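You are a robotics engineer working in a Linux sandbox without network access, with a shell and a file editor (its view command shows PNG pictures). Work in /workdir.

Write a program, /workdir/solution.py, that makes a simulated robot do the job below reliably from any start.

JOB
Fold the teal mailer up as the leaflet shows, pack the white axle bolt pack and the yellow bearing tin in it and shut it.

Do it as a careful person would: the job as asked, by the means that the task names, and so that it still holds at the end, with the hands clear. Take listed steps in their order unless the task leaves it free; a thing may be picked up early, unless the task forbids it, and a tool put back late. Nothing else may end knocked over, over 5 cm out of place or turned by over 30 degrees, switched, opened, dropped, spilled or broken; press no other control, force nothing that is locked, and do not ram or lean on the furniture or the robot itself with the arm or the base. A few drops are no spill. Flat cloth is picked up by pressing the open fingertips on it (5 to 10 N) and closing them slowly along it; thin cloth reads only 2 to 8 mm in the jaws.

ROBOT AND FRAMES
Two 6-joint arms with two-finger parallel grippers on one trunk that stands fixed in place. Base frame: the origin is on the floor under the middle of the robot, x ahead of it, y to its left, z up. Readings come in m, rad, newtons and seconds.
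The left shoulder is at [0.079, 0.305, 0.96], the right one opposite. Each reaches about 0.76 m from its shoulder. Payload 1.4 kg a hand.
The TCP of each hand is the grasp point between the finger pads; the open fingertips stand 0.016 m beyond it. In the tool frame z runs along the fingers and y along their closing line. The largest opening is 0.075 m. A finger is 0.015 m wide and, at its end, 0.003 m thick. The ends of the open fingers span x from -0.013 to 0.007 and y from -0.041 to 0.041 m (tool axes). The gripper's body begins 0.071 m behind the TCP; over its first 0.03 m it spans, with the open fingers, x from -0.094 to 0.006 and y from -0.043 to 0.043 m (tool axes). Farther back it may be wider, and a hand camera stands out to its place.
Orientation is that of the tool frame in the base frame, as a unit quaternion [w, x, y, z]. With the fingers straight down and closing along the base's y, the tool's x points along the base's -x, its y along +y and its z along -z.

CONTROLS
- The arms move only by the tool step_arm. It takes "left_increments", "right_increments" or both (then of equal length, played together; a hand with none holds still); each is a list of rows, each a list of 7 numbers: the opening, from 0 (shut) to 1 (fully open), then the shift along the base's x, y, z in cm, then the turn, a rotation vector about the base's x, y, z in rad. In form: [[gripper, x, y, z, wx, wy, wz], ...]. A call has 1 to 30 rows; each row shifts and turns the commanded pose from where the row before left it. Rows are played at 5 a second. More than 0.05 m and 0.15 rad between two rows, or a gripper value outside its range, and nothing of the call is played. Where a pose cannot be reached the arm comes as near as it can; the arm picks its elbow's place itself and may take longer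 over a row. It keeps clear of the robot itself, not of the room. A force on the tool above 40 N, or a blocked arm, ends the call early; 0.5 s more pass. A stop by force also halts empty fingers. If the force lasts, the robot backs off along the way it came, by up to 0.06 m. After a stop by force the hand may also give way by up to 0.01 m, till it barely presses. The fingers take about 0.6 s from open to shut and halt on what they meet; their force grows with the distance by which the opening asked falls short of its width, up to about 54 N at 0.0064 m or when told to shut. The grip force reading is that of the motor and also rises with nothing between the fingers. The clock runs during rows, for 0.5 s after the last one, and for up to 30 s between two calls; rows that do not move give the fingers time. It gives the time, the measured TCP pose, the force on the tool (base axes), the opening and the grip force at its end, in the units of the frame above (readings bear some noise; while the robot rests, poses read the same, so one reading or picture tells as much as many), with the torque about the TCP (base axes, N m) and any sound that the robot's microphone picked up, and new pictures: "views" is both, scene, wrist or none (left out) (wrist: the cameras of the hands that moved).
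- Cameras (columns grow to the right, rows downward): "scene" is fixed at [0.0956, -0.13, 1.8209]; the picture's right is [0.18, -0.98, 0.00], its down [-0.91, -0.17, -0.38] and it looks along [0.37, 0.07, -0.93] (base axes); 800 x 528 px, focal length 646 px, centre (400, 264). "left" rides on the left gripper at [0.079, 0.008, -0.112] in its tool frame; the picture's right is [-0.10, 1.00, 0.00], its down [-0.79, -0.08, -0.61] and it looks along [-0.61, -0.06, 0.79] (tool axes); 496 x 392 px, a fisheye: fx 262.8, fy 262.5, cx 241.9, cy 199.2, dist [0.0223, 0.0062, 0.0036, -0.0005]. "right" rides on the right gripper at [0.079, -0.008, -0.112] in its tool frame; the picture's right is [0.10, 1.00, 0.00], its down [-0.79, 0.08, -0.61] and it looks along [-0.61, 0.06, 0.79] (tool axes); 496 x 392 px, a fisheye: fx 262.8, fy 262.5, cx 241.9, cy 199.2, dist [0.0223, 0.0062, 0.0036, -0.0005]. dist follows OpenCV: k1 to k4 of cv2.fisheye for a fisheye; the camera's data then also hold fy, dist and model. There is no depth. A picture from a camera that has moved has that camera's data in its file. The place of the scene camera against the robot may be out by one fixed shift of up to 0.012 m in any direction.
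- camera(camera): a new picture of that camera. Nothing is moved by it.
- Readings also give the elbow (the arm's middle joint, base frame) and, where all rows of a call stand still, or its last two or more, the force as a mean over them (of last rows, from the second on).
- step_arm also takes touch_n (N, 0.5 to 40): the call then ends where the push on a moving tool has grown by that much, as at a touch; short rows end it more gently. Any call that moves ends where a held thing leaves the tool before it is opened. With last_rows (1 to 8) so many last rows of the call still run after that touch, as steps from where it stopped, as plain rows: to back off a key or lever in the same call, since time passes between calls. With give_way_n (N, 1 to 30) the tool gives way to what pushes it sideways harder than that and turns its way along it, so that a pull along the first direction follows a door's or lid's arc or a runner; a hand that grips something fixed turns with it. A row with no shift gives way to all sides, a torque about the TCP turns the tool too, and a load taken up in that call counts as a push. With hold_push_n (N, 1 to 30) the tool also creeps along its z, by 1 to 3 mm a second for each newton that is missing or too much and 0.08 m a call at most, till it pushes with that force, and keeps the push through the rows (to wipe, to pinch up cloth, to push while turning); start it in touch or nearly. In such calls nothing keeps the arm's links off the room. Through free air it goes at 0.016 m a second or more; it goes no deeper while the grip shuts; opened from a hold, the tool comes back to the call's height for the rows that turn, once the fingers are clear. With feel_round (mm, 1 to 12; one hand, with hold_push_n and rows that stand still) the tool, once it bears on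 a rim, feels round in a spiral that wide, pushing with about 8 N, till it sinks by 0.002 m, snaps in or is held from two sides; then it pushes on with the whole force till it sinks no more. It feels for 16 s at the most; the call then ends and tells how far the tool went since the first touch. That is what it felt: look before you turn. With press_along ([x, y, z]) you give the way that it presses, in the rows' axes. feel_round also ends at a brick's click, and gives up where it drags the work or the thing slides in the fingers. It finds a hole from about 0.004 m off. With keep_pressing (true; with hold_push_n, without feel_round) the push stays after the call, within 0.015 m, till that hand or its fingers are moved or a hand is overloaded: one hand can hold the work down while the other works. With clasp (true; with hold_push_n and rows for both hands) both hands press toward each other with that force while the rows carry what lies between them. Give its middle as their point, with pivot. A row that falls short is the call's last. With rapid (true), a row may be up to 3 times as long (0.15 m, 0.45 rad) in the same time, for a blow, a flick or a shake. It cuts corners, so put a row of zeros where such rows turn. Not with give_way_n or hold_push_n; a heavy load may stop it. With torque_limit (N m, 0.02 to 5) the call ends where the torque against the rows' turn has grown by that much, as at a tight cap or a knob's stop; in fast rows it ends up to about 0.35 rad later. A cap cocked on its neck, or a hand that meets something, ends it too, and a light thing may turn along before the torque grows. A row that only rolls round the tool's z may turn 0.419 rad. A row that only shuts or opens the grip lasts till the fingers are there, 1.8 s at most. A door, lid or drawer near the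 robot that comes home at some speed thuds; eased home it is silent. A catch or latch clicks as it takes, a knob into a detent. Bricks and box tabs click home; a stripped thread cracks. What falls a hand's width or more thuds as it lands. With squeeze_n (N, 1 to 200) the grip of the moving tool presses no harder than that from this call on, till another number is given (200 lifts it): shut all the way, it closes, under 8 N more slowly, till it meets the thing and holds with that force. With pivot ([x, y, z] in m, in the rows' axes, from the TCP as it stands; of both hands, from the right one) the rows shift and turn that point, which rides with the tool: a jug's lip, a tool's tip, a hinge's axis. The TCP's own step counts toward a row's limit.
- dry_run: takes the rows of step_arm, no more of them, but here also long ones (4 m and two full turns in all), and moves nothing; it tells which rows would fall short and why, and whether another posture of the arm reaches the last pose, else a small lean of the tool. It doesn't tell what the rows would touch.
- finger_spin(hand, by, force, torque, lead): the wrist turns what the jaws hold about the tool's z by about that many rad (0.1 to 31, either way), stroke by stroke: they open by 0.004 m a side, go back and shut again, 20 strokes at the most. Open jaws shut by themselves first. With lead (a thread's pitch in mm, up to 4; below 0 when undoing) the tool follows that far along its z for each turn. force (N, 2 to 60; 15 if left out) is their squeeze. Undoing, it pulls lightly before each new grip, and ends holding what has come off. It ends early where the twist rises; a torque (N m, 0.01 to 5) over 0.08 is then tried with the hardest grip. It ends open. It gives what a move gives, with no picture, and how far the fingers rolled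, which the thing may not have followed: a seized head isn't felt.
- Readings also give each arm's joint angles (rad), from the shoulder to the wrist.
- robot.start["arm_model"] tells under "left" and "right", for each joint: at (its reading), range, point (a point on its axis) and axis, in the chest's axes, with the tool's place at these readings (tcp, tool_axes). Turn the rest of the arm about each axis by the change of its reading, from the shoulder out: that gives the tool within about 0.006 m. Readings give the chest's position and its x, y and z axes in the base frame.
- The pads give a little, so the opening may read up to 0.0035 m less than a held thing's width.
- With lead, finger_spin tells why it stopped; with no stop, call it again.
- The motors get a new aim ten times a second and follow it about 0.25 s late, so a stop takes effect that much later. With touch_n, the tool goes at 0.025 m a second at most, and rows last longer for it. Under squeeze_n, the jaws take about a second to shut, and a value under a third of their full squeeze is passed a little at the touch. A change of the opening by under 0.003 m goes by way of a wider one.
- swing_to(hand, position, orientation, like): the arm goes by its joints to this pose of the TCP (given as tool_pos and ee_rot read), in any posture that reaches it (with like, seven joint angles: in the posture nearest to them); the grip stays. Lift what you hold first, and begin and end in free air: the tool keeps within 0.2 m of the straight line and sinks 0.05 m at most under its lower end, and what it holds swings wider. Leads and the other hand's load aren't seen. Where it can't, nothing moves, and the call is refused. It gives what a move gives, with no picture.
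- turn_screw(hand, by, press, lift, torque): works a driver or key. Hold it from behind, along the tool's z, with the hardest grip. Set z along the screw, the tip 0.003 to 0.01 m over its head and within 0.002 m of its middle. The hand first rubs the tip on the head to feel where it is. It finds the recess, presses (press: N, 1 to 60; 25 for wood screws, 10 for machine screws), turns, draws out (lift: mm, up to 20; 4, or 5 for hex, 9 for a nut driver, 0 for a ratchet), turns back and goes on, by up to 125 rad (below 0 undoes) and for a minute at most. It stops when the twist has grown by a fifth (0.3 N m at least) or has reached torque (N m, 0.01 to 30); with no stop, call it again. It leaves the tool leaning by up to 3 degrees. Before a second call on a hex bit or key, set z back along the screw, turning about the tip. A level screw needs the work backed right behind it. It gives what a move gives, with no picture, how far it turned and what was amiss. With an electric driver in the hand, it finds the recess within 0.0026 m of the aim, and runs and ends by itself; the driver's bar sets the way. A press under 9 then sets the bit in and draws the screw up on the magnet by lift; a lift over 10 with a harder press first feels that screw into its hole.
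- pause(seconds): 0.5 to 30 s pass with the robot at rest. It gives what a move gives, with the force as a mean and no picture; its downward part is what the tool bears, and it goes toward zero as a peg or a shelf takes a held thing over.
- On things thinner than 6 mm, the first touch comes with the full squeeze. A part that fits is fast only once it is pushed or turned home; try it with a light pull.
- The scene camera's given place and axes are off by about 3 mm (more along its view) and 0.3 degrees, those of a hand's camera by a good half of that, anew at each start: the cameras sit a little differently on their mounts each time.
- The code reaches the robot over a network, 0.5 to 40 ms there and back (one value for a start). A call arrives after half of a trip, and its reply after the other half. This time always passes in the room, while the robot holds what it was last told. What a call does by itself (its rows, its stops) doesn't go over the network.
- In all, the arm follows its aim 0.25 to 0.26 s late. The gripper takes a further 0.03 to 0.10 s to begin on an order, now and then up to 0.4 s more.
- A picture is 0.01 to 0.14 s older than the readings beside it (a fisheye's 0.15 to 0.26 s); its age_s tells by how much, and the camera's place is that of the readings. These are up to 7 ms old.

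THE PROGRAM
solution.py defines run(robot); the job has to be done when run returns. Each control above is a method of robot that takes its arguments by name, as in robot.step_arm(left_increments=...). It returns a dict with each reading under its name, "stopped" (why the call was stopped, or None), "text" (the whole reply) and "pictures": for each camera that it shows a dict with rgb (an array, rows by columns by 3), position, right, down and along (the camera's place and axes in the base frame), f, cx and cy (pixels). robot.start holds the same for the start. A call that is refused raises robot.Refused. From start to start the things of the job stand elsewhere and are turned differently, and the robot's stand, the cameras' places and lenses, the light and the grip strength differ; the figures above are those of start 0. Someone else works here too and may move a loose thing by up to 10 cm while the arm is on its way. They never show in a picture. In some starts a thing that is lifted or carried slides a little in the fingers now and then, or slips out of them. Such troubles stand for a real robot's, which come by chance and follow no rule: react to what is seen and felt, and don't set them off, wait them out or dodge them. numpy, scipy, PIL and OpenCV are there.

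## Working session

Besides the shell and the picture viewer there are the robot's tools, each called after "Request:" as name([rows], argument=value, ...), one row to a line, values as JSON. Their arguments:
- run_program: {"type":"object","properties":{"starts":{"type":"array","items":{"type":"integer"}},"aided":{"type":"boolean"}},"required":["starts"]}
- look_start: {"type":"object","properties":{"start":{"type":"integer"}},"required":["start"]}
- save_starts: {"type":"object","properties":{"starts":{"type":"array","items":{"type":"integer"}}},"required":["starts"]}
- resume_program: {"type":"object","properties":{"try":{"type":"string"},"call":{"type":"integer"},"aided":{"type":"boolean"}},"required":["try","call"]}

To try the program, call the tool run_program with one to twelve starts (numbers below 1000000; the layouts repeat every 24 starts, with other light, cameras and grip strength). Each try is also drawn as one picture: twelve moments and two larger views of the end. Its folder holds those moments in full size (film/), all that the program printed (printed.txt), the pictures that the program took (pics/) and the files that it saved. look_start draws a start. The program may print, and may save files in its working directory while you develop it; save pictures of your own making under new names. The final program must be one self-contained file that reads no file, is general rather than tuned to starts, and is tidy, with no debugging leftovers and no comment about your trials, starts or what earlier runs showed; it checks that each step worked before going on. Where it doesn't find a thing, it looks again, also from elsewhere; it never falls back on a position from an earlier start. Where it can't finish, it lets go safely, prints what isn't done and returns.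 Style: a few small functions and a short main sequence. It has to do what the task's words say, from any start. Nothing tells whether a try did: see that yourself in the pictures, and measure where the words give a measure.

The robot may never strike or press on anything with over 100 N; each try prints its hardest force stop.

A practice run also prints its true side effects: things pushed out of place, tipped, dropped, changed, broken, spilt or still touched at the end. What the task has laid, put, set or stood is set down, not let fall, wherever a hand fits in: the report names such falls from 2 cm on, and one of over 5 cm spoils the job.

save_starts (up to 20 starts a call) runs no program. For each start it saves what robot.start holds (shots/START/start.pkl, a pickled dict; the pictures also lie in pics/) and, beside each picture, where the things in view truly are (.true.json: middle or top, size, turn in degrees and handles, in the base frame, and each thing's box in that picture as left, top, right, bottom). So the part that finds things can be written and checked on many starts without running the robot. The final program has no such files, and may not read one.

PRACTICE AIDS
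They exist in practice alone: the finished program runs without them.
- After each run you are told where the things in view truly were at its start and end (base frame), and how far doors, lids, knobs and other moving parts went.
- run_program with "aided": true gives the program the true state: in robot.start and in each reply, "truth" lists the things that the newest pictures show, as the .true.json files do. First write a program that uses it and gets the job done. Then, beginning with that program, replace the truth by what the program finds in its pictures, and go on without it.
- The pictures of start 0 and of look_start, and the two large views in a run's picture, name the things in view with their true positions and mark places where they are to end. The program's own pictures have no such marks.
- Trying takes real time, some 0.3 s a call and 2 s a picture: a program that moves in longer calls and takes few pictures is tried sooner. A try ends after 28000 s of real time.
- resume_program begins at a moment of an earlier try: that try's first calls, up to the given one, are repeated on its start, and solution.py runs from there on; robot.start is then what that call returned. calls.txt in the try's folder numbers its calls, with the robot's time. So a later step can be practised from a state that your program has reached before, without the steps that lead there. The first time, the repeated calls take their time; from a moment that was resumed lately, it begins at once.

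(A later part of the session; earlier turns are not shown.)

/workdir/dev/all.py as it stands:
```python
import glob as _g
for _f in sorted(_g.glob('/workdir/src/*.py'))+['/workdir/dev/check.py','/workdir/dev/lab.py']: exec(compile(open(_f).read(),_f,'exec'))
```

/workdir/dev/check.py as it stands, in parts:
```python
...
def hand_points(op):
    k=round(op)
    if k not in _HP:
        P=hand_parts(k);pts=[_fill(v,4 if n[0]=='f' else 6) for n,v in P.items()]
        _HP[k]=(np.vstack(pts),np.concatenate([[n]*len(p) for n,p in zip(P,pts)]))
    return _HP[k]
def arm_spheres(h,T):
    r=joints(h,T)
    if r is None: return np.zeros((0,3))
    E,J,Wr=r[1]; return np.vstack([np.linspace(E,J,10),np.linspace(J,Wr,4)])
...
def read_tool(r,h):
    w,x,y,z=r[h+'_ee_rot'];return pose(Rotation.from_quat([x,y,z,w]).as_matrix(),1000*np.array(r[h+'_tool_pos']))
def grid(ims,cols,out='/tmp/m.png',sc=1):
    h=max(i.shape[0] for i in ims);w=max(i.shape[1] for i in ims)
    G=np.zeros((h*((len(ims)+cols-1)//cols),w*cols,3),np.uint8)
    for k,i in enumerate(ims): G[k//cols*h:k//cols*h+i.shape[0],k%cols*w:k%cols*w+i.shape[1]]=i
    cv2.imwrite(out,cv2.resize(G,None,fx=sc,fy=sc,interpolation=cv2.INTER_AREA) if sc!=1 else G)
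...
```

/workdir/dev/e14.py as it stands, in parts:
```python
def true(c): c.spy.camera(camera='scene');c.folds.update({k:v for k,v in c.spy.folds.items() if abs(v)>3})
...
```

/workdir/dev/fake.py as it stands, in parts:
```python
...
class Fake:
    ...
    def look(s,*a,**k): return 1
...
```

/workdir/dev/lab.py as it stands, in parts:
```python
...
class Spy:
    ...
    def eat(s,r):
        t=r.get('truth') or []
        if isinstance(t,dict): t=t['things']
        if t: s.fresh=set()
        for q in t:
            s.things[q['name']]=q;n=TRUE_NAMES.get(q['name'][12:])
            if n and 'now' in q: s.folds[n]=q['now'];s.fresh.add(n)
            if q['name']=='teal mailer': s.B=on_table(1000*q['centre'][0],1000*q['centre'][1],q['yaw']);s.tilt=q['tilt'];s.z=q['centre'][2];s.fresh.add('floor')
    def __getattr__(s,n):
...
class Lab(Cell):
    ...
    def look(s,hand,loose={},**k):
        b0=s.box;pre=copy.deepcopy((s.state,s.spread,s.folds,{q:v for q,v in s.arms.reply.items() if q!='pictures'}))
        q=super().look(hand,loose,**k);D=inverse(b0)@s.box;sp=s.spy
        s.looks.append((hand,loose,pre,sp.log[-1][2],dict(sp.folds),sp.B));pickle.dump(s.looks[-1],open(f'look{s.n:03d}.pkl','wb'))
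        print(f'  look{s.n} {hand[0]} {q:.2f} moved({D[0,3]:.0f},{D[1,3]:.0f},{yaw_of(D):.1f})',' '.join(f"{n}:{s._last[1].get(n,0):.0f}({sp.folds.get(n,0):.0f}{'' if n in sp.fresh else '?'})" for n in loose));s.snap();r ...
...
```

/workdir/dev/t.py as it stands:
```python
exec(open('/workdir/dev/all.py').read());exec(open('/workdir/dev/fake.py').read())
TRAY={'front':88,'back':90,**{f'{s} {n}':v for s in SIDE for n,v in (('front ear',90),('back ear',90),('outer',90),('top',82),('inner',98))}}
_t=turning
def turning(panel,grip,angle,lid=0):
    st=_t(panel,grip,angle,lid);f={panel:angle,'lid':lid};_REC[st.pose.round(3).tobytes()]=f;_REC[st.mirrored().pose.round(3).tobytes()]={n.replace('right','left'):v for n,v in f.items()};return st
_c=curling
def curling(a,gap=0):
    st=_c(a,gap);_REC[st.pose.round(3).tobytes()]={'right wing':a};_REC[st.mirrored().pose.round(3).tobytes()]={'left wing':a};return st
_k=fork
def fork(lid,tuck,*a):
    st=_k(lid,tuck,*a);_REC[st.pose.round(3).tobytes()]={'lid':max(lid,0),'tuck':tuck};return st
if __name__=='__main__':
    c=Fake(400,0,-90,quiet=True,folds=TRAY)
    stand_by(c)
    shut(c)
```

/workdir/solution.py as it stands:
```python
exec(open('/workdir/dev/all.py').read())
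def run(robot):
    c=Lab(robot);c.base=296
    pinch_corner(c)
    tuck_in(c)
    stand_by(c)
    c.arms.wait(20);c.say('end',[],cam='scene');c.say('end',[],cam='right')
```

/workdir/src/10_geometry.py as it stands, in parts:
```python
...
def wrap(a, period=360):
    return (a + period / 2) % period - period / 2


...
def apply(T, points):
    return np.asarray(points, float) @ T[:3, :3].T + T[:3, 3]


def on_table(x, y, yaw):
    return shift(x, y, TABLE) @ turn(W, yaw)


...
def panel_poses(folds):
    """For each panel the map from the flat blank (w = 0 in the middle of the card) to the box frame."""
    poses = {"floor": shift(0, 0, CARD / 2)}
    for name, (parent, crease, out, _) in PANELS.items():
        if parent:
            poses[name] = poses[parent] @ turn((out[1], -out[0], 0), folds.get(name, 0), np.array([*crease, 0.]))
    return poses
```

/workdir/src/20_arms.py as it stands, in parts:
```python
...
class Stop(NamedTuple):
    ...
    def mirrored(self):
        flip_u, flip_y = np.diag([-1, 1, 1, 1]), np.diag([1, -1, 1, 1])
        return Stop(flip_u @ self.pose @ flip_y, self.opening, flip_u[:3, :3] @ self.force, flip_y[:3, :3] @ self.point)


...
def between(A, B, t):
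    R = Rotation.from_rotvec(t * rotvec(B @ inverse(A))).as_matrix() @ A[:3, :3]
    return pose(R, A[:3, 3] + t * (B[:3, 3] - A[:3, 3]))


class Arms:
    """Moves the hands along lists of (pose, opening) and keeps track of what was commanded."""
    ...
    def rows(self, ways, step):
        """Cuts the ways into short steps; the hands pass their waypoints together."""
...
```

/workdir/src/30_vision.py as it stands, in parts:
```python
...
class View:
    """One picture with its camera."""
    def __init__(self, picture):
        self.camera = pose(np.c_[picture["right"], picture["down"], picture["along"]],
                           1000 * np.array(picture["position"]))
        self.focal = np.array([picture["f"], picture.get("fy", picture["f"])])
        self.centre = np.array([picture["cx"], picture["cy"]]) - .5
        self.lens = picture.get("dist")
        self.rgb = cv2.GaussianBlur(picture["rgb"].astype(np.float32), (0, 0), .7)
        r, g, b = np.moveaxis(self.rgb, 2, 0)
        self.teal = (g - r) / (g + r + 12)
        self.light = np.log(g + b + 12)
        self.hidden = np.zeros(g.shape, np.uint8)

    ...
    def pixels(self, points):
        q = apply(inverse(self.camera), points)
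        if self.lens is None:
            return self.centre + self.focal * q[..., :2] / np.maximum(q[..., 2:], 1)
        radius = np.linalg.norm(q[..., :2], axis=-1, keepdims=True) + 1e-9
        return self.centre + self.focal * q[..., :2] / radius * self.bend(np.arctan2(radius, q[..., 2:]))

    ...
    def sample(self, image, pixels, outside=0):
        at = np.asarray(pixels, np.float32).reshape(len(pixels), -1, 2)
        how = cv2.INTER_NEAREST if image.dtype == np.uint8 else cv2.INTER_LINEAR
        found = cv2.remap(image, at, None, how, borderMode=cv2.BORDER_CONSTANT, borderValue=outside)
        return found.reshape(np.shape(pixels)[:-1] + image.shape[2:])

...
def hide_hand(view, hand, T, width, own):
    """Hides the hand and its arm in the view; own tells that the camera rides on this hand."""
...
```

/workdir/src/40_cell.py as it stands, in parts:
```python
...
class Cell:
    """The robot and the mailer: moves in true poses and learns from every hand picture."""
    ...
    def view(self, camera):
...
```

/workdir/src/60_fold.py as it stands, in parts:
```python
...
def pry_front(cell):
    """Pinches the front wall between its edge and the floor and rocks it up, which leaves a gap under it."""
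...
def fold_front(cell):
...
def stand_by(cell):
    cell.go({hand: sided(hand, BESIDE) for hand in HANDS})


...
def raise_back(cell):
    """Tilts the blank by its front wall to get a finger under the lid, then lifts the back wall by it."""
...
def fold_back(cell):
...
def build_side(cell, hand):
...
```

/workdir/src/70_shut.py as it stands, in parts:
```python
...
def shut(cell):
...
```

```bash
cd /workdir && cat > /tmp/top.py <<'E'
exec(open('/workdir/dev/all.py').read())
import json
ims=[]
K=3.4
for s in range(24):
    d=pickle.load(open(f'/workdir/shots/{s}/start.pkl','rb'));v=View(d['pictures']['scene'])
    X,Y=np.meshgrid(np.arange(1000,130,-K),np.arange(700,-750,-K),indexing='ij')
    im=v.sample(v.rgb,v.pixels(np.dstack([X,Y,0*X+TABLE])))
    im=(255*(im[...,::-1]/255)**.7).astype(np.uint8).copy()
    for x in range(200,1000,100): cv2.line(im,(0,int((1000-x)/K)),(6,int((1000-x)/K)),(0,255,255),1)
    for y in range(-700,700,100): cv2.line(im,(int((700-y)/K),250),(int((700-y)/K),256),(0,255,255),2 if y==0 else 1)
    cv2.putText(im,str(s),(10,20),0,.7,(0,0,255),2);ims.append(im)
grid(ims,4,'/tmp/m.png')
E
python3 /tmp/top.py
```

```text
(no output)
```

View /tmp/m.png

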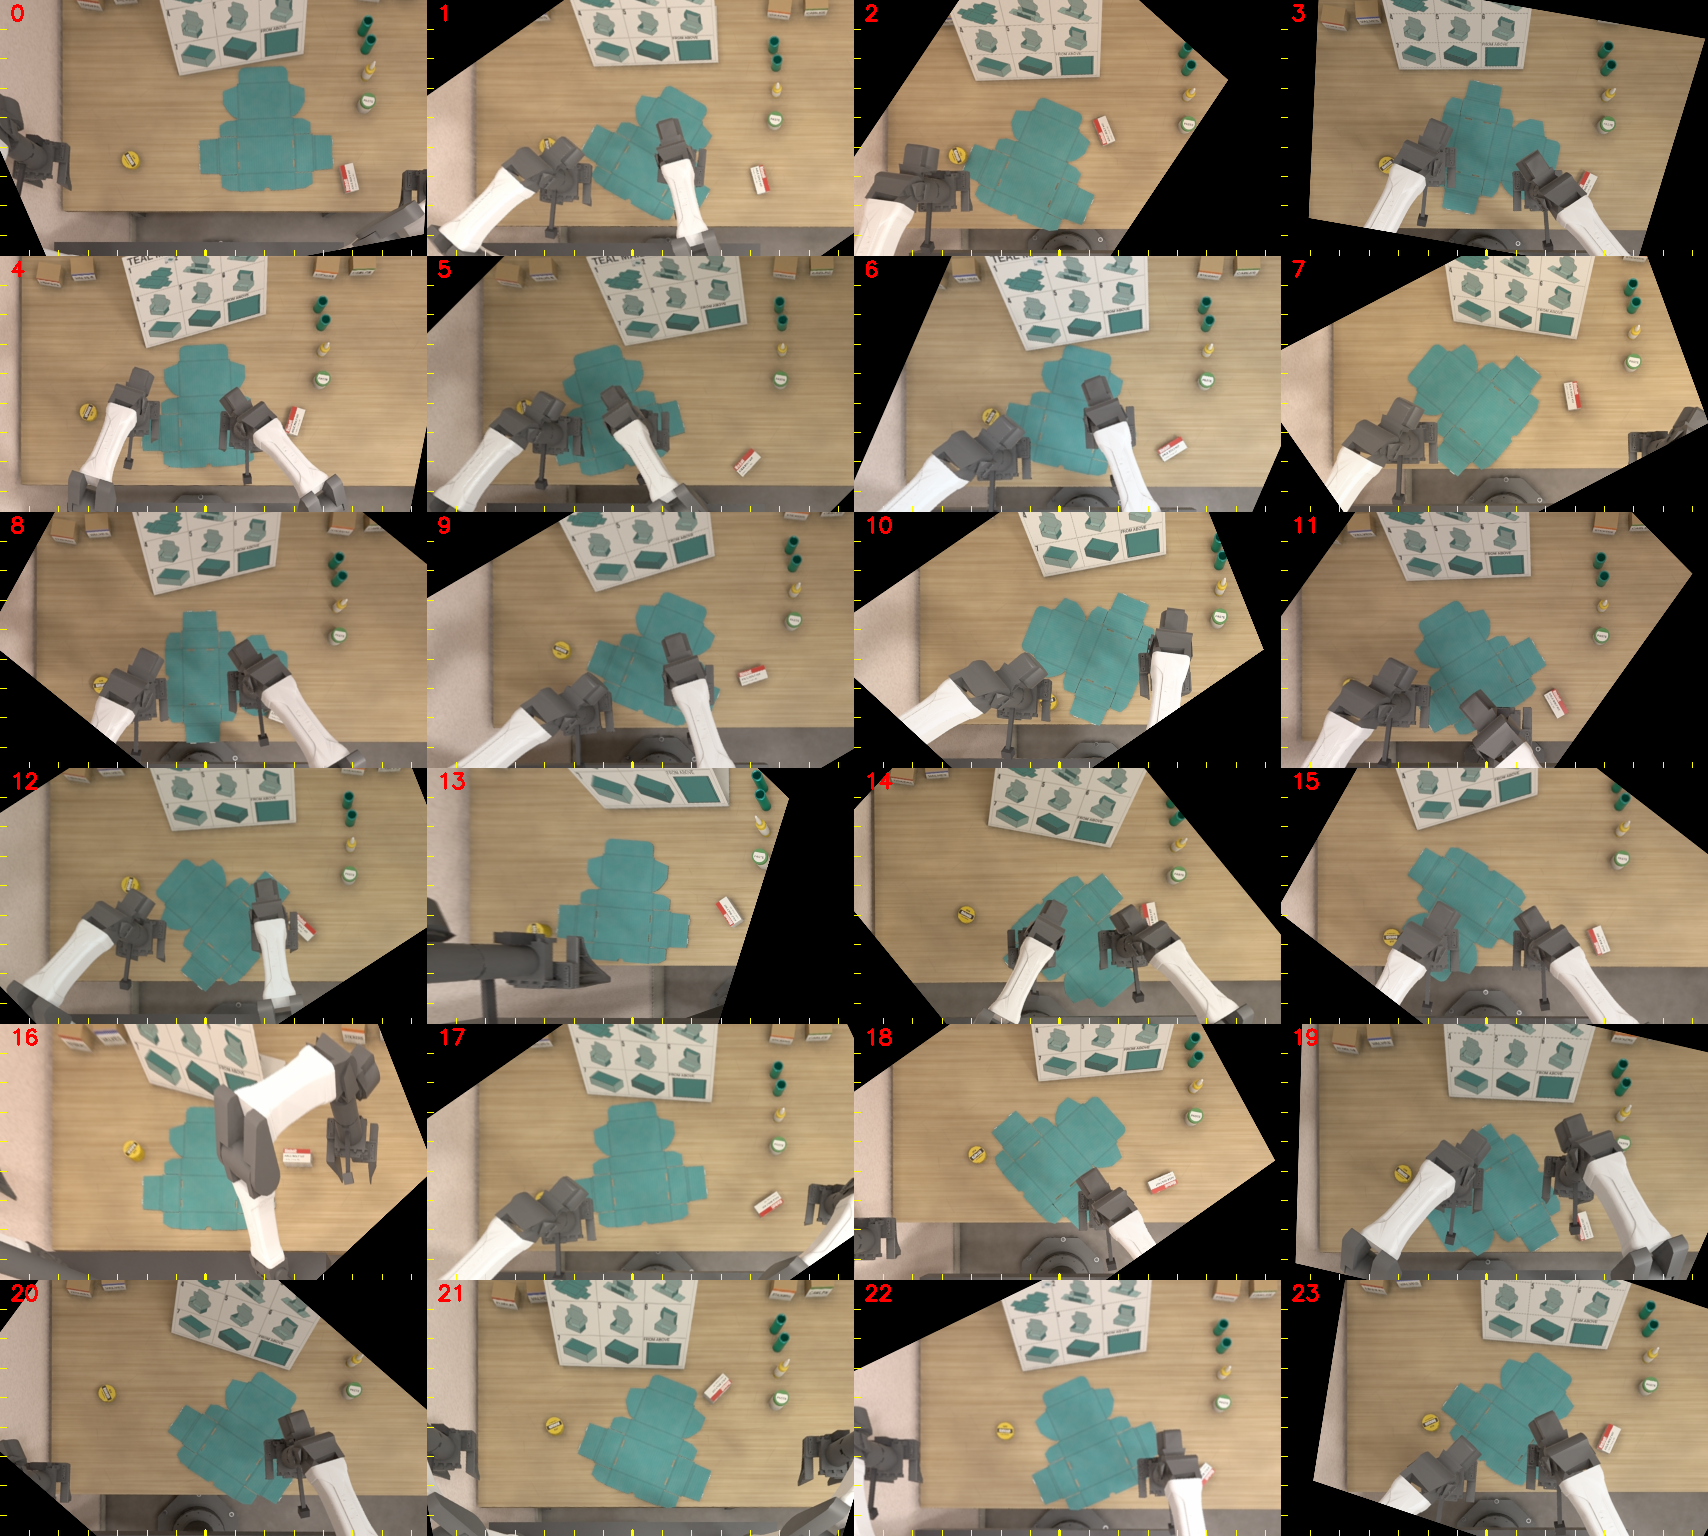

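```bash
cd /workdir && cat > /tmp/lay.py <<'E'
exec(open('/workdir/dev/all.py').read())
import json
for s in range(24):
    d=pickle.load(open(f'/workdir/shots/{s}/start.pkl','rb'));T={}
    for c in('scene','left','right'):
        t=json.load(open(f'/workdir/shots/{s}/pics/000_{c}.true.json'))['things'];T.update({q['name']:q for q in t})
    f=lambda n:(f"{T[n]['centre'][0]*1000:4.0f},{T[n]['centre'][1]*1000:4.0f},{T[n]['yaw']:4.0f}" if n in T else ' '*14)
    a=''
    for h in HANDS:
        P=read_tool(d,h);a+=f" {h[0]}{P[:3,3].round().astype(int).tolist()}z{P[:3,2].round(1).tolist() if P[2,2]>-.95 else ''}".replace(' ','').replace('-0.0','0').replace('0.0','0')+' '
    print(f'{s:2d} B',f('teal mailer'),'P',f('white axle bolt pack'),'T',f('yellow bearing tin'),'pot',f('paste pot')[:9],a,'cam',np.round(d['pictures']['scene']['position'],2).tolist(), round(d['pictures']['scene']['f']), [n for n in T if 'mailer' not in n and n not in('white axle bolt pack','yellow bearing tin','paste pot')])
for s in (13,16):
    d=pickle.load(open(f'/workdir/shots/{s}/start.pkl','rb'));print(s,d['left_joint angles'],d['right_joint angles'],d['left_width'])
print({(tuple(json.load(open(f'/workdir/shots/{s}/pics/000_scene.true.json'))['things'][0].get('size'))) for s in range(24)})
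E
python3 /tmp/lay.py
```

```text
 0 B  464,-208, -88 P  382,-481,  13 T  441, 241,-148 pot  626,-535 l[308,380,950]z r[228,-607,953]z  cam [0.1, -0.13, 1.82] 646 []
 1 B  412, -49,-120 P  381,-437,-165 T  490, 273,-167 pot           l[263,79,1016]z r[331,-213,954]z  cam [0.11, -0.36, 2.12] 659 []
 2 B  376,  98,-113 P  557,-159,  22 T  471, 331,-158 pot  576,-435 l[300,255,952]z r[292,-416,952]z  cam [0.32, -0.08, 1.77] 632 []
 3 B  503,  61, 168 P  374,-320, -26 T  438, 344, -52 pot           l[358,166,952]z r[307,-124,954]z  cam [0.29, 0.03, 1.81] 725 []
 4 B  408,  -7, -87 P  440,-298, -17 T  468, 393, 156 pot           l[341,199,953]z r[316,-97,952]z  cam [0.13, 0.06, 2.15] 725 []
 5 B  401,  64, -75 P  302,-374, -42 T  481, 370,-168 pot           l[305,134,976]z r[313,-114,984]z  cam [0.16, -0.42, 2.16] 592 []
 6 B  405, -28,-103 P  352,-374, -59 T  458, 228, -31 pot           l[264,67,986]z r[348,-184,951]z  cam [0.27, -0.22, 1.8] 447 []
 7 B  455,   2, -40 P  518,-286,-170 T  342, 319,  63 pot  626,-485 l[299,147,994]z r[265,-460,982]z  cam [0.28, -0.16, 1.87] 710 []
 8 B  444,  15,-178 P  311,-257,-109 T  414, 347, -84 pot           l[293,159,1002]z r[319,-101,953]z  cam [0.27, 0.05, 1.85] 558 []
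 9 B  438, -69,-112 P  449,-402, -73 T  535, 235,  67 pot           l[268,52,952]z r[339,-201,951]z  cam [0.26, -0.23, 1.8] 501 []
10 B  496,-168, -22 P  459,-336,-126 T  350,  33, 110 pot           l[273,6,954]z r[335,-344,952]z  cam [0.2, -0.29, 1.72] 708 []
11 B  416,  13, -59 P  354,-237,-150 T  409, 446, 170 pot           l[300,146,1003]z r[254,-97,1018]z  cam [0.34, -0.15, 1.81] 579 []
12 B  444,-102, -40 P  454,-330,-134 T  594, 246, 165 pot           l[318,101,953]z r[343,-253,953]z  cam [0.16, -0.32, 2.05] 725 []
13 B  459,  45, -95 P  505,-324,  34 T  440, 318,-172 pot           l[253,474,1020]z r[302,-140,983]z  cam [0.34, -0.73, 1.43] 609 []
14 B  456, -12, 130 P  491,-299,  10 T  502, 314,-117 pot           l[308,128,978]z r[313,-112,953]z  cam [0.24, 0.29, 2.07] 703 []
15 B  555,  56,  57 P  411,-368,  22 T  419, 319,  92 pot           l[303,140,1003]z r[310,-122,952]z  cam [0.27, 0.02, 1.86] 594 []
16 B  415,  -7, -91 P  531,-309, -92 T  551, 237, 142 pot  576,-485 l[266,454,946]z r[319,-537,952]z  cam [-0.28, -0.69, 1.78] 725 ['lube dropper']
17 B  435, -26, -84 P  382,-457, 125 T  396, 294, -65 pot  576,-485 l[259,89,1008]z r[300,-555,952]z  cam [0.24, -0.21, 1.85] 539 ['lube dropper']
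18 B  503,  51,-138 P  458,-333, 113 T  552, 285, -50 pot           l[254,468,998]z r[319,-101,952]z  cam [0.35, -0.01, 1.85] 601 []
19 B  441, -72,  31 P  310,-311,  17 T  486, 287,-128 pot           l[322,87,953]z r[346,-190,952]z  cam [0.15, 0.01, 1.77] 606 []
20 B  413, -85,-124 P  431,-380,-166 T  616, 332,-154 pot           l[280,433,950]z r[344,-195,951]z  cam [0.37, 0.06, 1.81] 542 []
21 B  376, -39,-112 P  619,-283, 136 T  493, 261, 113 pot  576,-485 l[272,451,977]z r[253,-476,990]z  cam [0.08, -0.0, 1.79] 576 []
22 B  380,-128, -66 P  332,-472, 141 T  485, 183, -94 pot           l[304,390,1002]z r[270,-289,951]z  cam [0.25, -0.09, 1.9] 480 []
23 B  471, -57,-126 P  454,-407, -25 T  507, 187, 114 pot           l[264,70,976]z r[286,-171,1008]z  cam [0.29, -0.07, 1.74] 578 []
13 [-0.63, 0.091, 0.0, 1.569, 1.478, 1.58, -0.623] [0.506, 0.213, 0.0, 1.576, 1.353, 1.566, 0.504] 0.0751
16 [-0.546, 0.096, 0.0, 1.862, 1.19, 1.581, -0.557] [-0.66, 0.433, 0.0, 1.407, 1.293, 1.58, -0.656] 0.0749
{(0.196, 0.123, 0.003)}
```

```bash
cd /workdir && cat > /tmp/sweep.py <<'E'
__name__='x';exec(open('/workdir/dev/t.py').read())
import io,contextlib
c=Fake(400,0,-90,quiet=True)
with contextlib.redirect_stdout(io.StringIO()):
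    pry_front(c);fold_front(c);raise_back(c);fold_back(c);stand_by(c);build_side(c,'right');build_side(c,'left');shut(c)
K=5;H=np.full((170,300),300.)
def put(P,r=0):
    for p in P:
        i,j=int((1000-p[0])/K),int((700-p[1])/K);m=H.copy() if 0 else None
        n=int(r/K)+1;H[max(0,i-n):i+n+1,max(0,j-n):j+n+1]=np.minimum(H[max(0,i-n):i+n+1,max(0,j-n):j+n+1],p[2]-r-TABLE)
ymax=0
for k,((F,f,hs),(F2,f2,hs2)) in enumerate(zip(c.frames,c.frames[1:])):
    for h in HANDS:
        for t in (0,.5):
            T=between(hs[h][0],hs2[h][0],t);w=apply(T,hand_points(hs[h][1])[0]);put(w[w[:,2]<TABLE+130][::2]);sp=arm_spheres(h,T);put(sp[sp[:,2]<TABLE+170],30)
            y=max(w[:,1].max(),sp[:,1].max()+38 if len(sp) else 0)
            if y>ymax: ymax=y;km=k
    for n,T in panel_poses(f).items():
        O=np.array(PANELS[n][3],float);O=np.vstack([np.linspace(a,b,12) for a,b in zip(O,np.roll(O,-1,0))]);put(apply(F@T,np.c_[O,0*O[:,0]]))
print(ymax,km,len(c.frames))
im=cv2.applyColorMap(np.uint8(H.clip(0,120)*2),cv2.COLORMAP_JET);im[H>120]=255;im=cv2.resize(im,None,fx=3,fy=3,interpolation=0)
for x in range(200,1000,100): cv2.line(im,(0,int((1000-x)*.6)),(900,int((1000-x)*.6)),(90,90,90),1);cv2.putText(im,str(x),(0,int((1000-x)*.6)),0,.4,(0,0,0))
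for y in range(-700,700,100): cv2.line(im,(int((700-y)*.6),0),(int((700-y)*.6),510),(90,90,90),1);cv2.putText(im,str(y),(int((700-y)*.6),12),0,.4,(0,0,0))
cv2.imwrite('/tmp/m.png',im)
E
python3 /tmp/sweep.py
```

```text
436.4179571564234 224 396
```

View /tmp/m.png

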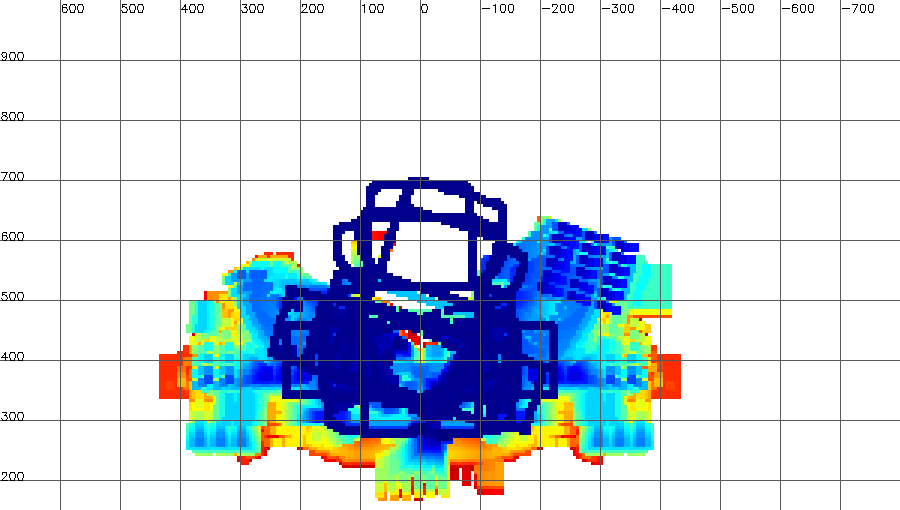

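```bash
cd /workdir
cat > /tmp/col.py <<'E'
exec(open('/workdir/dev/all.py').read())
import json
ims=[];rows=[]
for s in range(24):
  d=pickle.load(open(f'/workdir/shots/{s}/start.pkl','rb'))
  for cam in ('scene','left','right'):
    v=View(d['pictures'][cam])
    for h in HANDS: hide_hand(v,h,read_tool(d,h),75,h==cam)
    t=json.load(open(f'/workdir/shots/{s}/pics/000_{cam}.true.json'))['things']
    for q in t:
        if q['name'][:5] not in('white','yello'): continue
        X,Y=np.meshgrid(np.arange(110,-110,-2.),np.arange(110,-110,-2.),indexing='ij')
        px=v.pixels(np.dstack([X+1000*q['centre'][0],Y+1000*q['centre'][1],0*X+751]));im=v.sample(v.rgb,px);ok=v.sample(v.hidden,px,1)==0
        if ok[35:75,35:75].mean()<.9: continue
        L=np.log(im+6);a=L[...,0]-L[...,1];b=L[...,1]-L[...,2];m=ok&(a>0);a0,b0=np.median(a[m]),np.median(b[m])
        f=np.dstack([128-(b-b0)*300,128+(b-b0)*150,128+(a-a0)*150]).clip(0,255).astype(np.uint8)
        o=np.vstack([(255*(im[...,::-1]/255)**.7).astype(np.uint8),f]);cv2.putText(o,f'{s}{cam[0]}',(2,12),0,.45,(0,0,255));ims.append(o)
        c=(slice(45,65),)*2;rows.append((q['name'][0],cam[0],a0,b0,np.percentile((b-b0)[c],15 if q['name'][0]=='w' else 85),np.percentile((a-a0)[40:70,40:70],97)))
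for k in 'wy':
  for c in 'slr':
    r=np.array([x[2:] for x in rows if x[:2]==(k,c)])
    if len(r): print(k,c,len(r),r.min(0).round(2),r.max(0).round(2))
grid(ims,16,'/tmp/m.png')
E
python3 /tmp/col.py
```

```text
w s 12 [ 0.16  0.29 -0.29  0.66] [ 0.27  0.42 -0.25  1.13]
w l 10 [ 0.06  0.29 -0.27  0.02] [ 0.25  0.41 -0.01  0.69]
w r 15 [ 0.11  0.31 -0.3   0.02] [ 0.24  0.36 -0.14  1.21]
y s 11 [0.21 0.33 0.6  0.03] [0.26 0.42 1.13 0.07]
y l 11 [0.09 0.32 0.66 0.02] [0.29 0.42 1.08 0.08]
y r 17 [0.15 0.33 0.   0.  ] [0.32 0.46 1.41 0.06]
```

View /tmp/m.png

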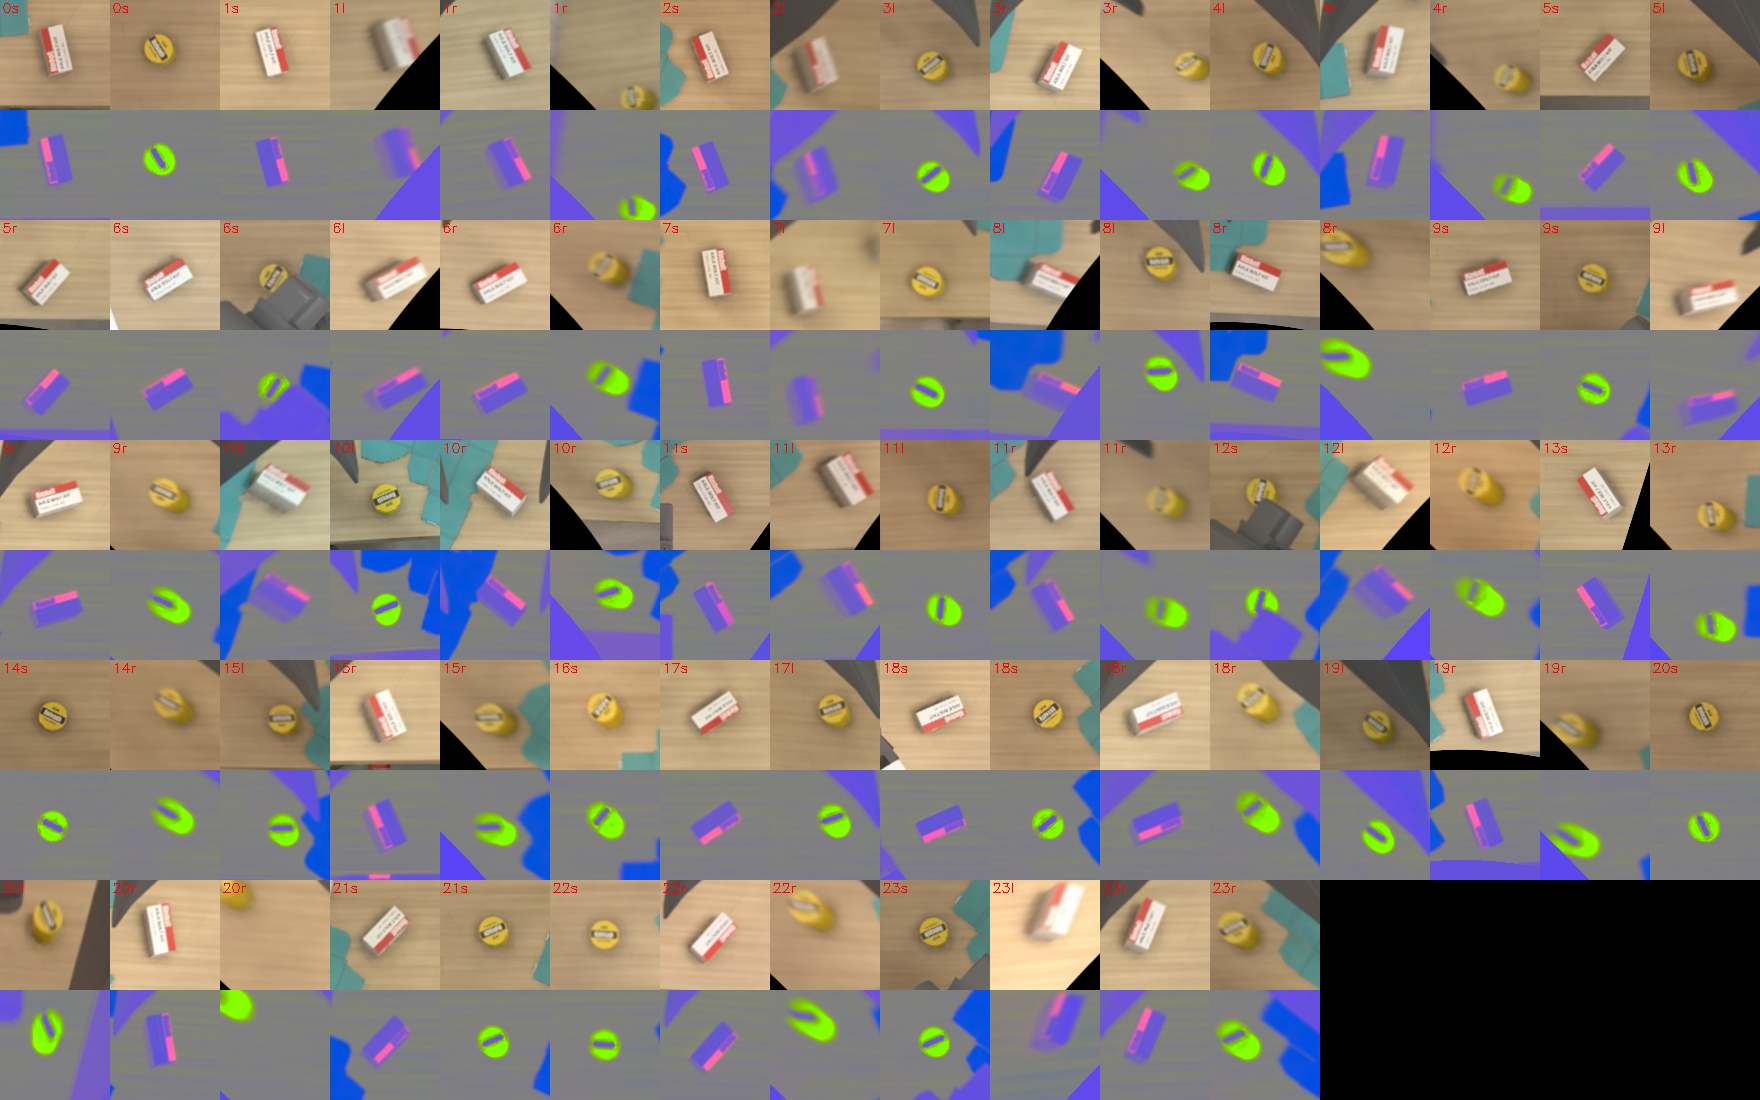

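```bash
cd /workdir && cat runs/021_start4/solution.py | tail -22; head -24 runs/021_start4/printed.txt | cut -c1-170; python3 - <<'E'
import json,glob,os
for r in sorted(glob.glob('/workdir/runs/04*')): print(r, os.path.getmtime(r+'/film.png')-os.path.getmtime(r+'/solution.py'))
E
```

```text
exec(open('/workdir/dev/all.py').read())
def run(robot):
    c=Lab(robot);c.cheat()
    for tw,le,cam in((0,25,-80),(-70,20,-10),(-30,5,-50)):
        c.go({h:[at((s*140,-20,90),attitude(tw if s>0 else 180-tw,le,cam if s>0 else 180-cam),75)] for h,s in SIDE.items()})
        c.look('left');c.look('right')
    A=attitude(-90,2.3,0)
    c.go({'left':[at((-250,20,200),attitude(0,0,-90))],'right':[at((45,-49,60),A,75,-1),at((45,-49,12),A,75,-1)]})
    c.look('right');c.say('above',['right'],finger=-1)
    def P(ph,w,g,N,off,v=-49): return Stop(turn(U,-ph,np.array([45,v,3]))@tip_at((45,v,3),A,-w/2),g,(0,0,-N),(0,off,TIP))
    def say(t): c.say(t,['right'],['front'],-1,'right');print(c.arms.reply['right_moment'],c.arms.reply['right_gripper_force'])
    c.go({'right':[P(0,75,75,0,0),P(0,75,75,20,-5)]},step=8);say('pressed')
    c.go({'right':[P(0,70,67,20,-5,-52)]*3+[P(0,70,67,20,-30,-52)]},step=8);say('shut')
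    c.go({'right':[P(10,69,67,20,-40,-52)]},step=8);say('10')
    c.go({'right':[P(18,67,63.5,20,-40,-53)]},step=8);say('18')
    c.go({'right':[P(28,66,63.5,20,-40,-53)]},step=8);say('28')
  look1 l 0.92 moved(2,4,1.2) 
  look2 r 0.92 moved(0,-1,0.3) 
  look3 l 0.93 moved(0,-0,-0.7) 
  look4 r 0.94 moved(-0,-0,-0.3) 
  look5 l 0.92 moved(-0,-0,0.0) 
  look6 r 0.92 moved(0,-0,-0.0) 
  look7 r 0.84 moved(-0,-0,-0.0) 
#16 t14 above: r[44, -49, 15] w75 F[1, 0, 0] box(-3,-2,-1) 
#18 t16 pressed: r[43, -51, 5] w75 F[1, 1, 24] box(-4,-2,-1) front=0
[0.08, 0.41, -0.01] 0.0
#20 t18 shut: r[44, -54, 5] w69 F[1, -1, 25] box(-3,-3,-1) front=0
[0.31, -0.39, -0.17] 12.7
#22 t20 10: r[45, -53, 5] w69 F[1, -4, 22] box(-3,-3,-1) front=10
[0.3, -1.15, 0.03] 10.9
#24 t21 18: r[44, -56, 5] w64 F[2, -2, 21] box(-4,-2,-1) front=0
[0.3, -0.84, 0.02] 0.1
#26 t22 28: r[43, -55, 6] w63 F[0, 0, 21] box(-4,-2,-1) front=0
[0.25, -0.7, 0.03] 0.1
/workdir/runs/040_start4 -1797878855.89439
/workdir/runs/041_start4 -1797879487.5270488
/workdir/runs/042_start4 -1797879799.4634442
/workdir/runs/043_start4 -1797880804.4603322
/workdir/runs/044_start4 -1797881944.6727967
/workdir/runs/045_start4 -1797882522.5617883
```

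```bash
cd /workdir && cat > src/35_plan.py <<'E'


# ---------------------------------------------------------------- maps of the table

class Item(NamedTuple):
    name: str
    hand: str
    colour: str
    outline: list
    height: float

    @property
    def solid(self):
        return np.array([(x, y, z) for x, y in self.outline for z in (0, self.height)])


PACK = Item("white axle bolt pack", "right", "red", mirrored([(45, -22), (45, 22)]), 22)
TIN = Item("yellow bearing tin", "left", "yellow", [(27.5 * cos(a), 27.5 * sin(a)) for a in range(0, 360, 20)], 21)
GRID = 2.0
MAP_X, MAP_Y = np.arange(100, 900, GRID), np.arange(-760, 640, GRID)


def panel_solids(folds):
    return [apply(T, [(u, v, 0) for u, v in PANELS[name][3]]) for name, T in panel_poses(folds).items()]


class Map:
    """A picture redrawn onto the table top, with its colours told apart from that of the wood."""

    def __init__(self, view):
        self.eye = view.camera[:3, 3]
        x, y = np.meshgrid(MAP_X, MAP_Y, indexing="ij")
        pixels = view.pixels(np.dstack([x, y, 0 * x + TABLE]))
        self.seen = view.sample(view.hidden, pixels, 1) == 0
        r, g, b = np.moveaxis(np.log(view.sample(view.rgb, pixels) + 6), 2, 0)
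        warm = self.seen & (r > g) & (g > b + .18)
        red, yellow = (c - np.median(c[warm] if warm.any() else c) for c in (r - g, g - b))
        self.teal = view.sample(view.teal, pixels) > .08
        self.wood = (red < .2) & (yellow > -.13) & (yellow < .25) & ~self.teal
        self.marks = {"red": red > .33, "yellow": (yellow > .35) & (red < .25)}

    def front_edge(self):
        """The x at which the table top begins."""
        bare = (self.seen & ~self.teal)[:, abs(MAP_Y) < 420]
        share = (self.wood[:, abs(MAP_Y) < 420] & bare).sum(1) / (bare.sum(1) + 1)
        return MAP_X[np.cumsum((share - .5) * bare.any(1))[MAP_X < 450].argmin()]

    def silhouette(self, solids, place, half):
        shape = np.zeros((2 * half + 1, 2 * half + 1), np.uint8)
        for solid in solids:
            rays = apply(on_table(*place), solid) - self.eye
            shadow = self.eye[:2] + rays[:, :2] * (TABLE - self.eye[2]) / np.minimum(rays[:, 2:], -1)
            corners = ((shadow - place[:2])[:, ::-1] / GRID + half).clip(-999, 999)
            cv2.fillConvexPoly(shape, cv2.convexHull(np.int32(8 * corners)), 1, shift=3)
        return shape

    def match(self, mask, solids, around, radius, yaws):
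        """How well (up to 1) and at which x, y and yaw the solids' silhouette covers the mask best."""
        score = np.float32(np.where(mask, 1, -1) * self.seen)
        near = np.hypot(MAP_X[:, None] - around[0], MAP_Y - around[1]) < radius
        half = int(max(np.linalg.norm(solid, axis=1).max() for solid in solids) / GRID) + 20
        best = (-1, np.array([*around, 0]))
        for yaw in yaws:
            shape = self.silhouette(solids, np.array([*around, yaw]), half)
            template = 2 * np.float32(shape) - cv2.dilate(shape, np.ones((9, 9)))
            fit = near * cv2.filter2D(score, -1, template, borderType=cv2.BORDER_CONSTANT) / abs(template).sum()
            i, j = np.unravel_index(fit.argmax(), fit.shape)
            if fit[i, j] > best[0]:
                best = (fit[i, j], np.array([MAP_X[i], MAP_Y[j], yaw]))
        return best

    def mailer(self, folds, around, radius, yaws):
        solids = panel_solids(folds)
        _, place = self.match(self.teal, solids, around, radius, yaws)
        quality, place = self.match(self.teal, solids, place[:2], 40, place[2] + np.arange(-4, 5))
        return place if quality > .4 else None

    def item(self, item):
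        """The item's x, y and yaw, or None."""
        marks = cv2.morphologyEx(np.uint8(self.marks[item.colour] & self.seen), cv2.MORPH_CLOSE, np.ones((9, 9)))
        _, _, stats, centres = cv2.connectedComponentsWithStats(marks)
        seeds = [(MAP_X[int(i)], MAP_Y[int(j)]) for (j, i), area in zip(centres[1:], stats[1:, 4])
                 if area * GRID ** 2 > (150 if item is PACK else 1200) and 230 < MAP_X[int(i)] < 780]
        mask, yaws = ~self.wood & ~self.teal, np.arange(0, 180, 6) if item is PACK else [0]
        fits = [self.match(mask, [item.solid], seed, 45, yaws) for seed in seeds]
        fits = [self.match(mask, [item.solid], p[:2], 12, p[2] + np.arange(-4, 5, 2)) for _, p in fits]
        quality, place = max(fits, key=lambda fit: fit[0], default=(0, None))
        self.quality = quality  # dev
        return place if quality > .6 else None
E
cat > /tmp/det.py <<'E'
exec(open('/workdir/dev/all.py').read())
import json,time
class R: pass
for s in range(24):
    d=pickle.load(open(f'/workdir/shots/{s}/start.pkl','rb'));T={}
    for c in('scene','left','right'):
        t=json.load(open(f'/workdir/shots/{s}/pics/000_{c}.true.json'))['things'];T.update({q['name']:q for q in t})
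    tr=lambda n:np.array([T[n]['centre'][0]*1000,T[n]['centre'][1]*1000,T[n]['yaw']])
    def vw(cam):
        v=View(d['pictures'][cam])
        for h in HANDS: hide_hand(v,h,read_tool(d,h),75,h==cam)
        return v
    t0=time.time();m=Map(vw('scene'));p=m.mailer({},(450,-50),330,np.arange(0,360,6))
    f=lambda p,n,per=360:'None' if p is None else str([round(x) for x in (*(p-tr(n))[:2],wrap(p[2]-tr(n)[2],per))]).replace(' ','')
    o=f'{s} edge {m.front_edge():.0f} B{f(p,"teal mailer")} {time.time()-t0:.1f}s'
    for it in(PACK,TIN):
        o+=f' {it.name[0]}{f(m.item(it),it.name,180 if it is PACK else 1)}{m.quality:.2f}'
        mm=Map(vw(it.hand));o+=f' h{f(mm.item(it),it.name,180 if it is PACK else 1)}{mm.quality:.2f}'
    if p is not None:
        r=R();r.start=d;r.camera=lambda camera:d;c=Cell(Arms(r));c.state[24:]=p
        o+=' look '+' '.join(f'{c.look(h):.2f}' for h in HANDS)+f(c.state[24:],'teal mailer')
    print(o)
E
python3 /tmp/det.py
```

```text
0 edge 278 B[12,6,0] 3.0s w[10,1,1]0.94 hNone0.59 y[11,11,0]0.84 hNone0.00 look 0.93 0.93[3,-1,1]
1 edge 228 B[8,7,0] 2.6s w[7,7,-1]0.95 h[3,-25,9]0.86 yNone0.00 hNone0.43 look 0.96 0.96[3,-8,1]
2 edge 220 B[-2,12,0] 3.0s w[-3,11,0]0.95 hNone0.55 y[1,13,0]0.75 hNone0.43 look 0.95 0.94[1,-3,1]
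3 edge 222 B[-3,-9,0] 3.0s wNone0.00 h[-24,-28,-2]0.89 yNone0.00 h[-24,4,0]0.83 look 0.96 0.94[0,1,1]
4 edge 218 B[-2,3,0] 3.0s wNone0.34 h[6,-18,3]0.92 y[0,7,0]0.68 h[-8,-7,0]0.85 look 0.97 0.96[5,-3,1]
5 edge 218 B[-1,-12,0] 3.0s w[-4,-12,0]0.96 h[-14,18,-4]0.77 yNone0.00 h[-21,20,0]0.83 look 0.96 0.96[2,4,0]
6 edge 214 B[-7,-2,0] 2.9s w[-8,-4,1]0.91 h[-16,-6,-1]0.90 yNone0.46 hNone0.00 look 0.92 0.97[3,-4,-2]
7 edge 278 B[3,0,0] 2.6s w[6,-2,0]0.93 hNone0.00 yNone0.00 h[-14,15,0]0.82 look 0.95 0.90[3,2,0]
8 edge 218 B[-4,3,-1] 2.5s wNone0.00 h[5,21,-5]0.91 yNone0.00 h[22,-13,0]0.77 look 0.94 0.94[-1,-2,-1]
9 edge 266 B[-6,-1,0] 3.0s w[-5,-2,1]0.96 h[-9,2,-1]0.86 y[-7,3,0]0.82 hNone0.00 look 0.92 0.95[3,-1,-1]
10 edge 276 B[4,2,0] 3.0s wNone0.00 h[7,-12,-4]0.93 yNone0.00 h[-8,-3,0]0.87 look 0.90 0.90[5,0,1]
11 edge 218 B[-4,5,0] 3.0s w[-4,3,0]0.94 h[-2,-13,0]0.85 yNone0.00 h[-9,-18,0]0.86 look 0.97 0.95[2,-2,1]
12 edge 274 B[2,4,0] 2.9s wNone0.50 h[-4,2,-4]0.75 y[4,8,0]0.63 hNone0.00 look 0.97 0.96[1,-1,0]
13 edge 328 B[5,-11,0] 2.5s w[3,-10,0]0.95 hNone0.54 yNone0.00 hNone0.58 look 0.92 0.96[1,-2,1]
14 edge 270 B[0,2,0] 2.5s wNone0.58 h[1,-17,-4]0.64 y[-2,6,0]0.78 hNone0.00 look 0.95 0.94[1,-2,0]
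15 edge 324 B[5,-2,-1] 2.5s w[3,-6,-4]0.72 h[-3,2,2]0.86 yNone0.00 h[-11,-17,0]0.81 look 0.89 0.95[2,1,0]
16 edge 226 B[7,-3,0] 2.6s wNone0.00 hNone0.00 y[9,-1,0]0.83 hNone0.00 look 0.86 0.94[4,4,0]
17 edge 226 B[5,2,0] 3.0s w[4,-1,1]0.93 h[-18,9,7]0.91 yNone0.00 h[8,-18,0]0.86 look 0.96 0.92[-2,-2,0]
18 edge 324 B[1,-7,0] 3.1s w[2,-9,1]0.94 h[2,-1,-1]0.90 y[2,-5,0]0.81 hNone0.00 look 0.95 0.89[0,0,0]
19 edge 224 B[3,-8,0] 3.1s wNone0.00 h[2,5,3]0.93 yNone0.00 h[-24,-7,0]0.82 look 0.95 0.96[1,1,1]
20 edge 268 B[-5,1,0] 3.2s wNone0.00 h[9,12,-4]0.81 y[-4,2,0]0.84 hNone0.57 look 0.89 0.93[1,4,0]
21 edge 226 B[6,1,0] 3.2s w[7,-1,0]0.94 hNone0.00 y[7,3,0]0.88 hNone0.00 look 0.94 0.92[-2,-1,0]
22 edge 222 B[-2,0,0] 3.2s wNone0.00 h[-6,6,-3]0.93 y[1,1,0]0.79 hNone0.00 look 0.93 0.95[-1,1,0]
23 edge 280 B[7,1,0] 3.1s w[6,-3,1]0.77 h[18,21,1]0.88 y[7,1,0]0.87 hNone0.00 look 0.94 0.92[0,2,1]
```

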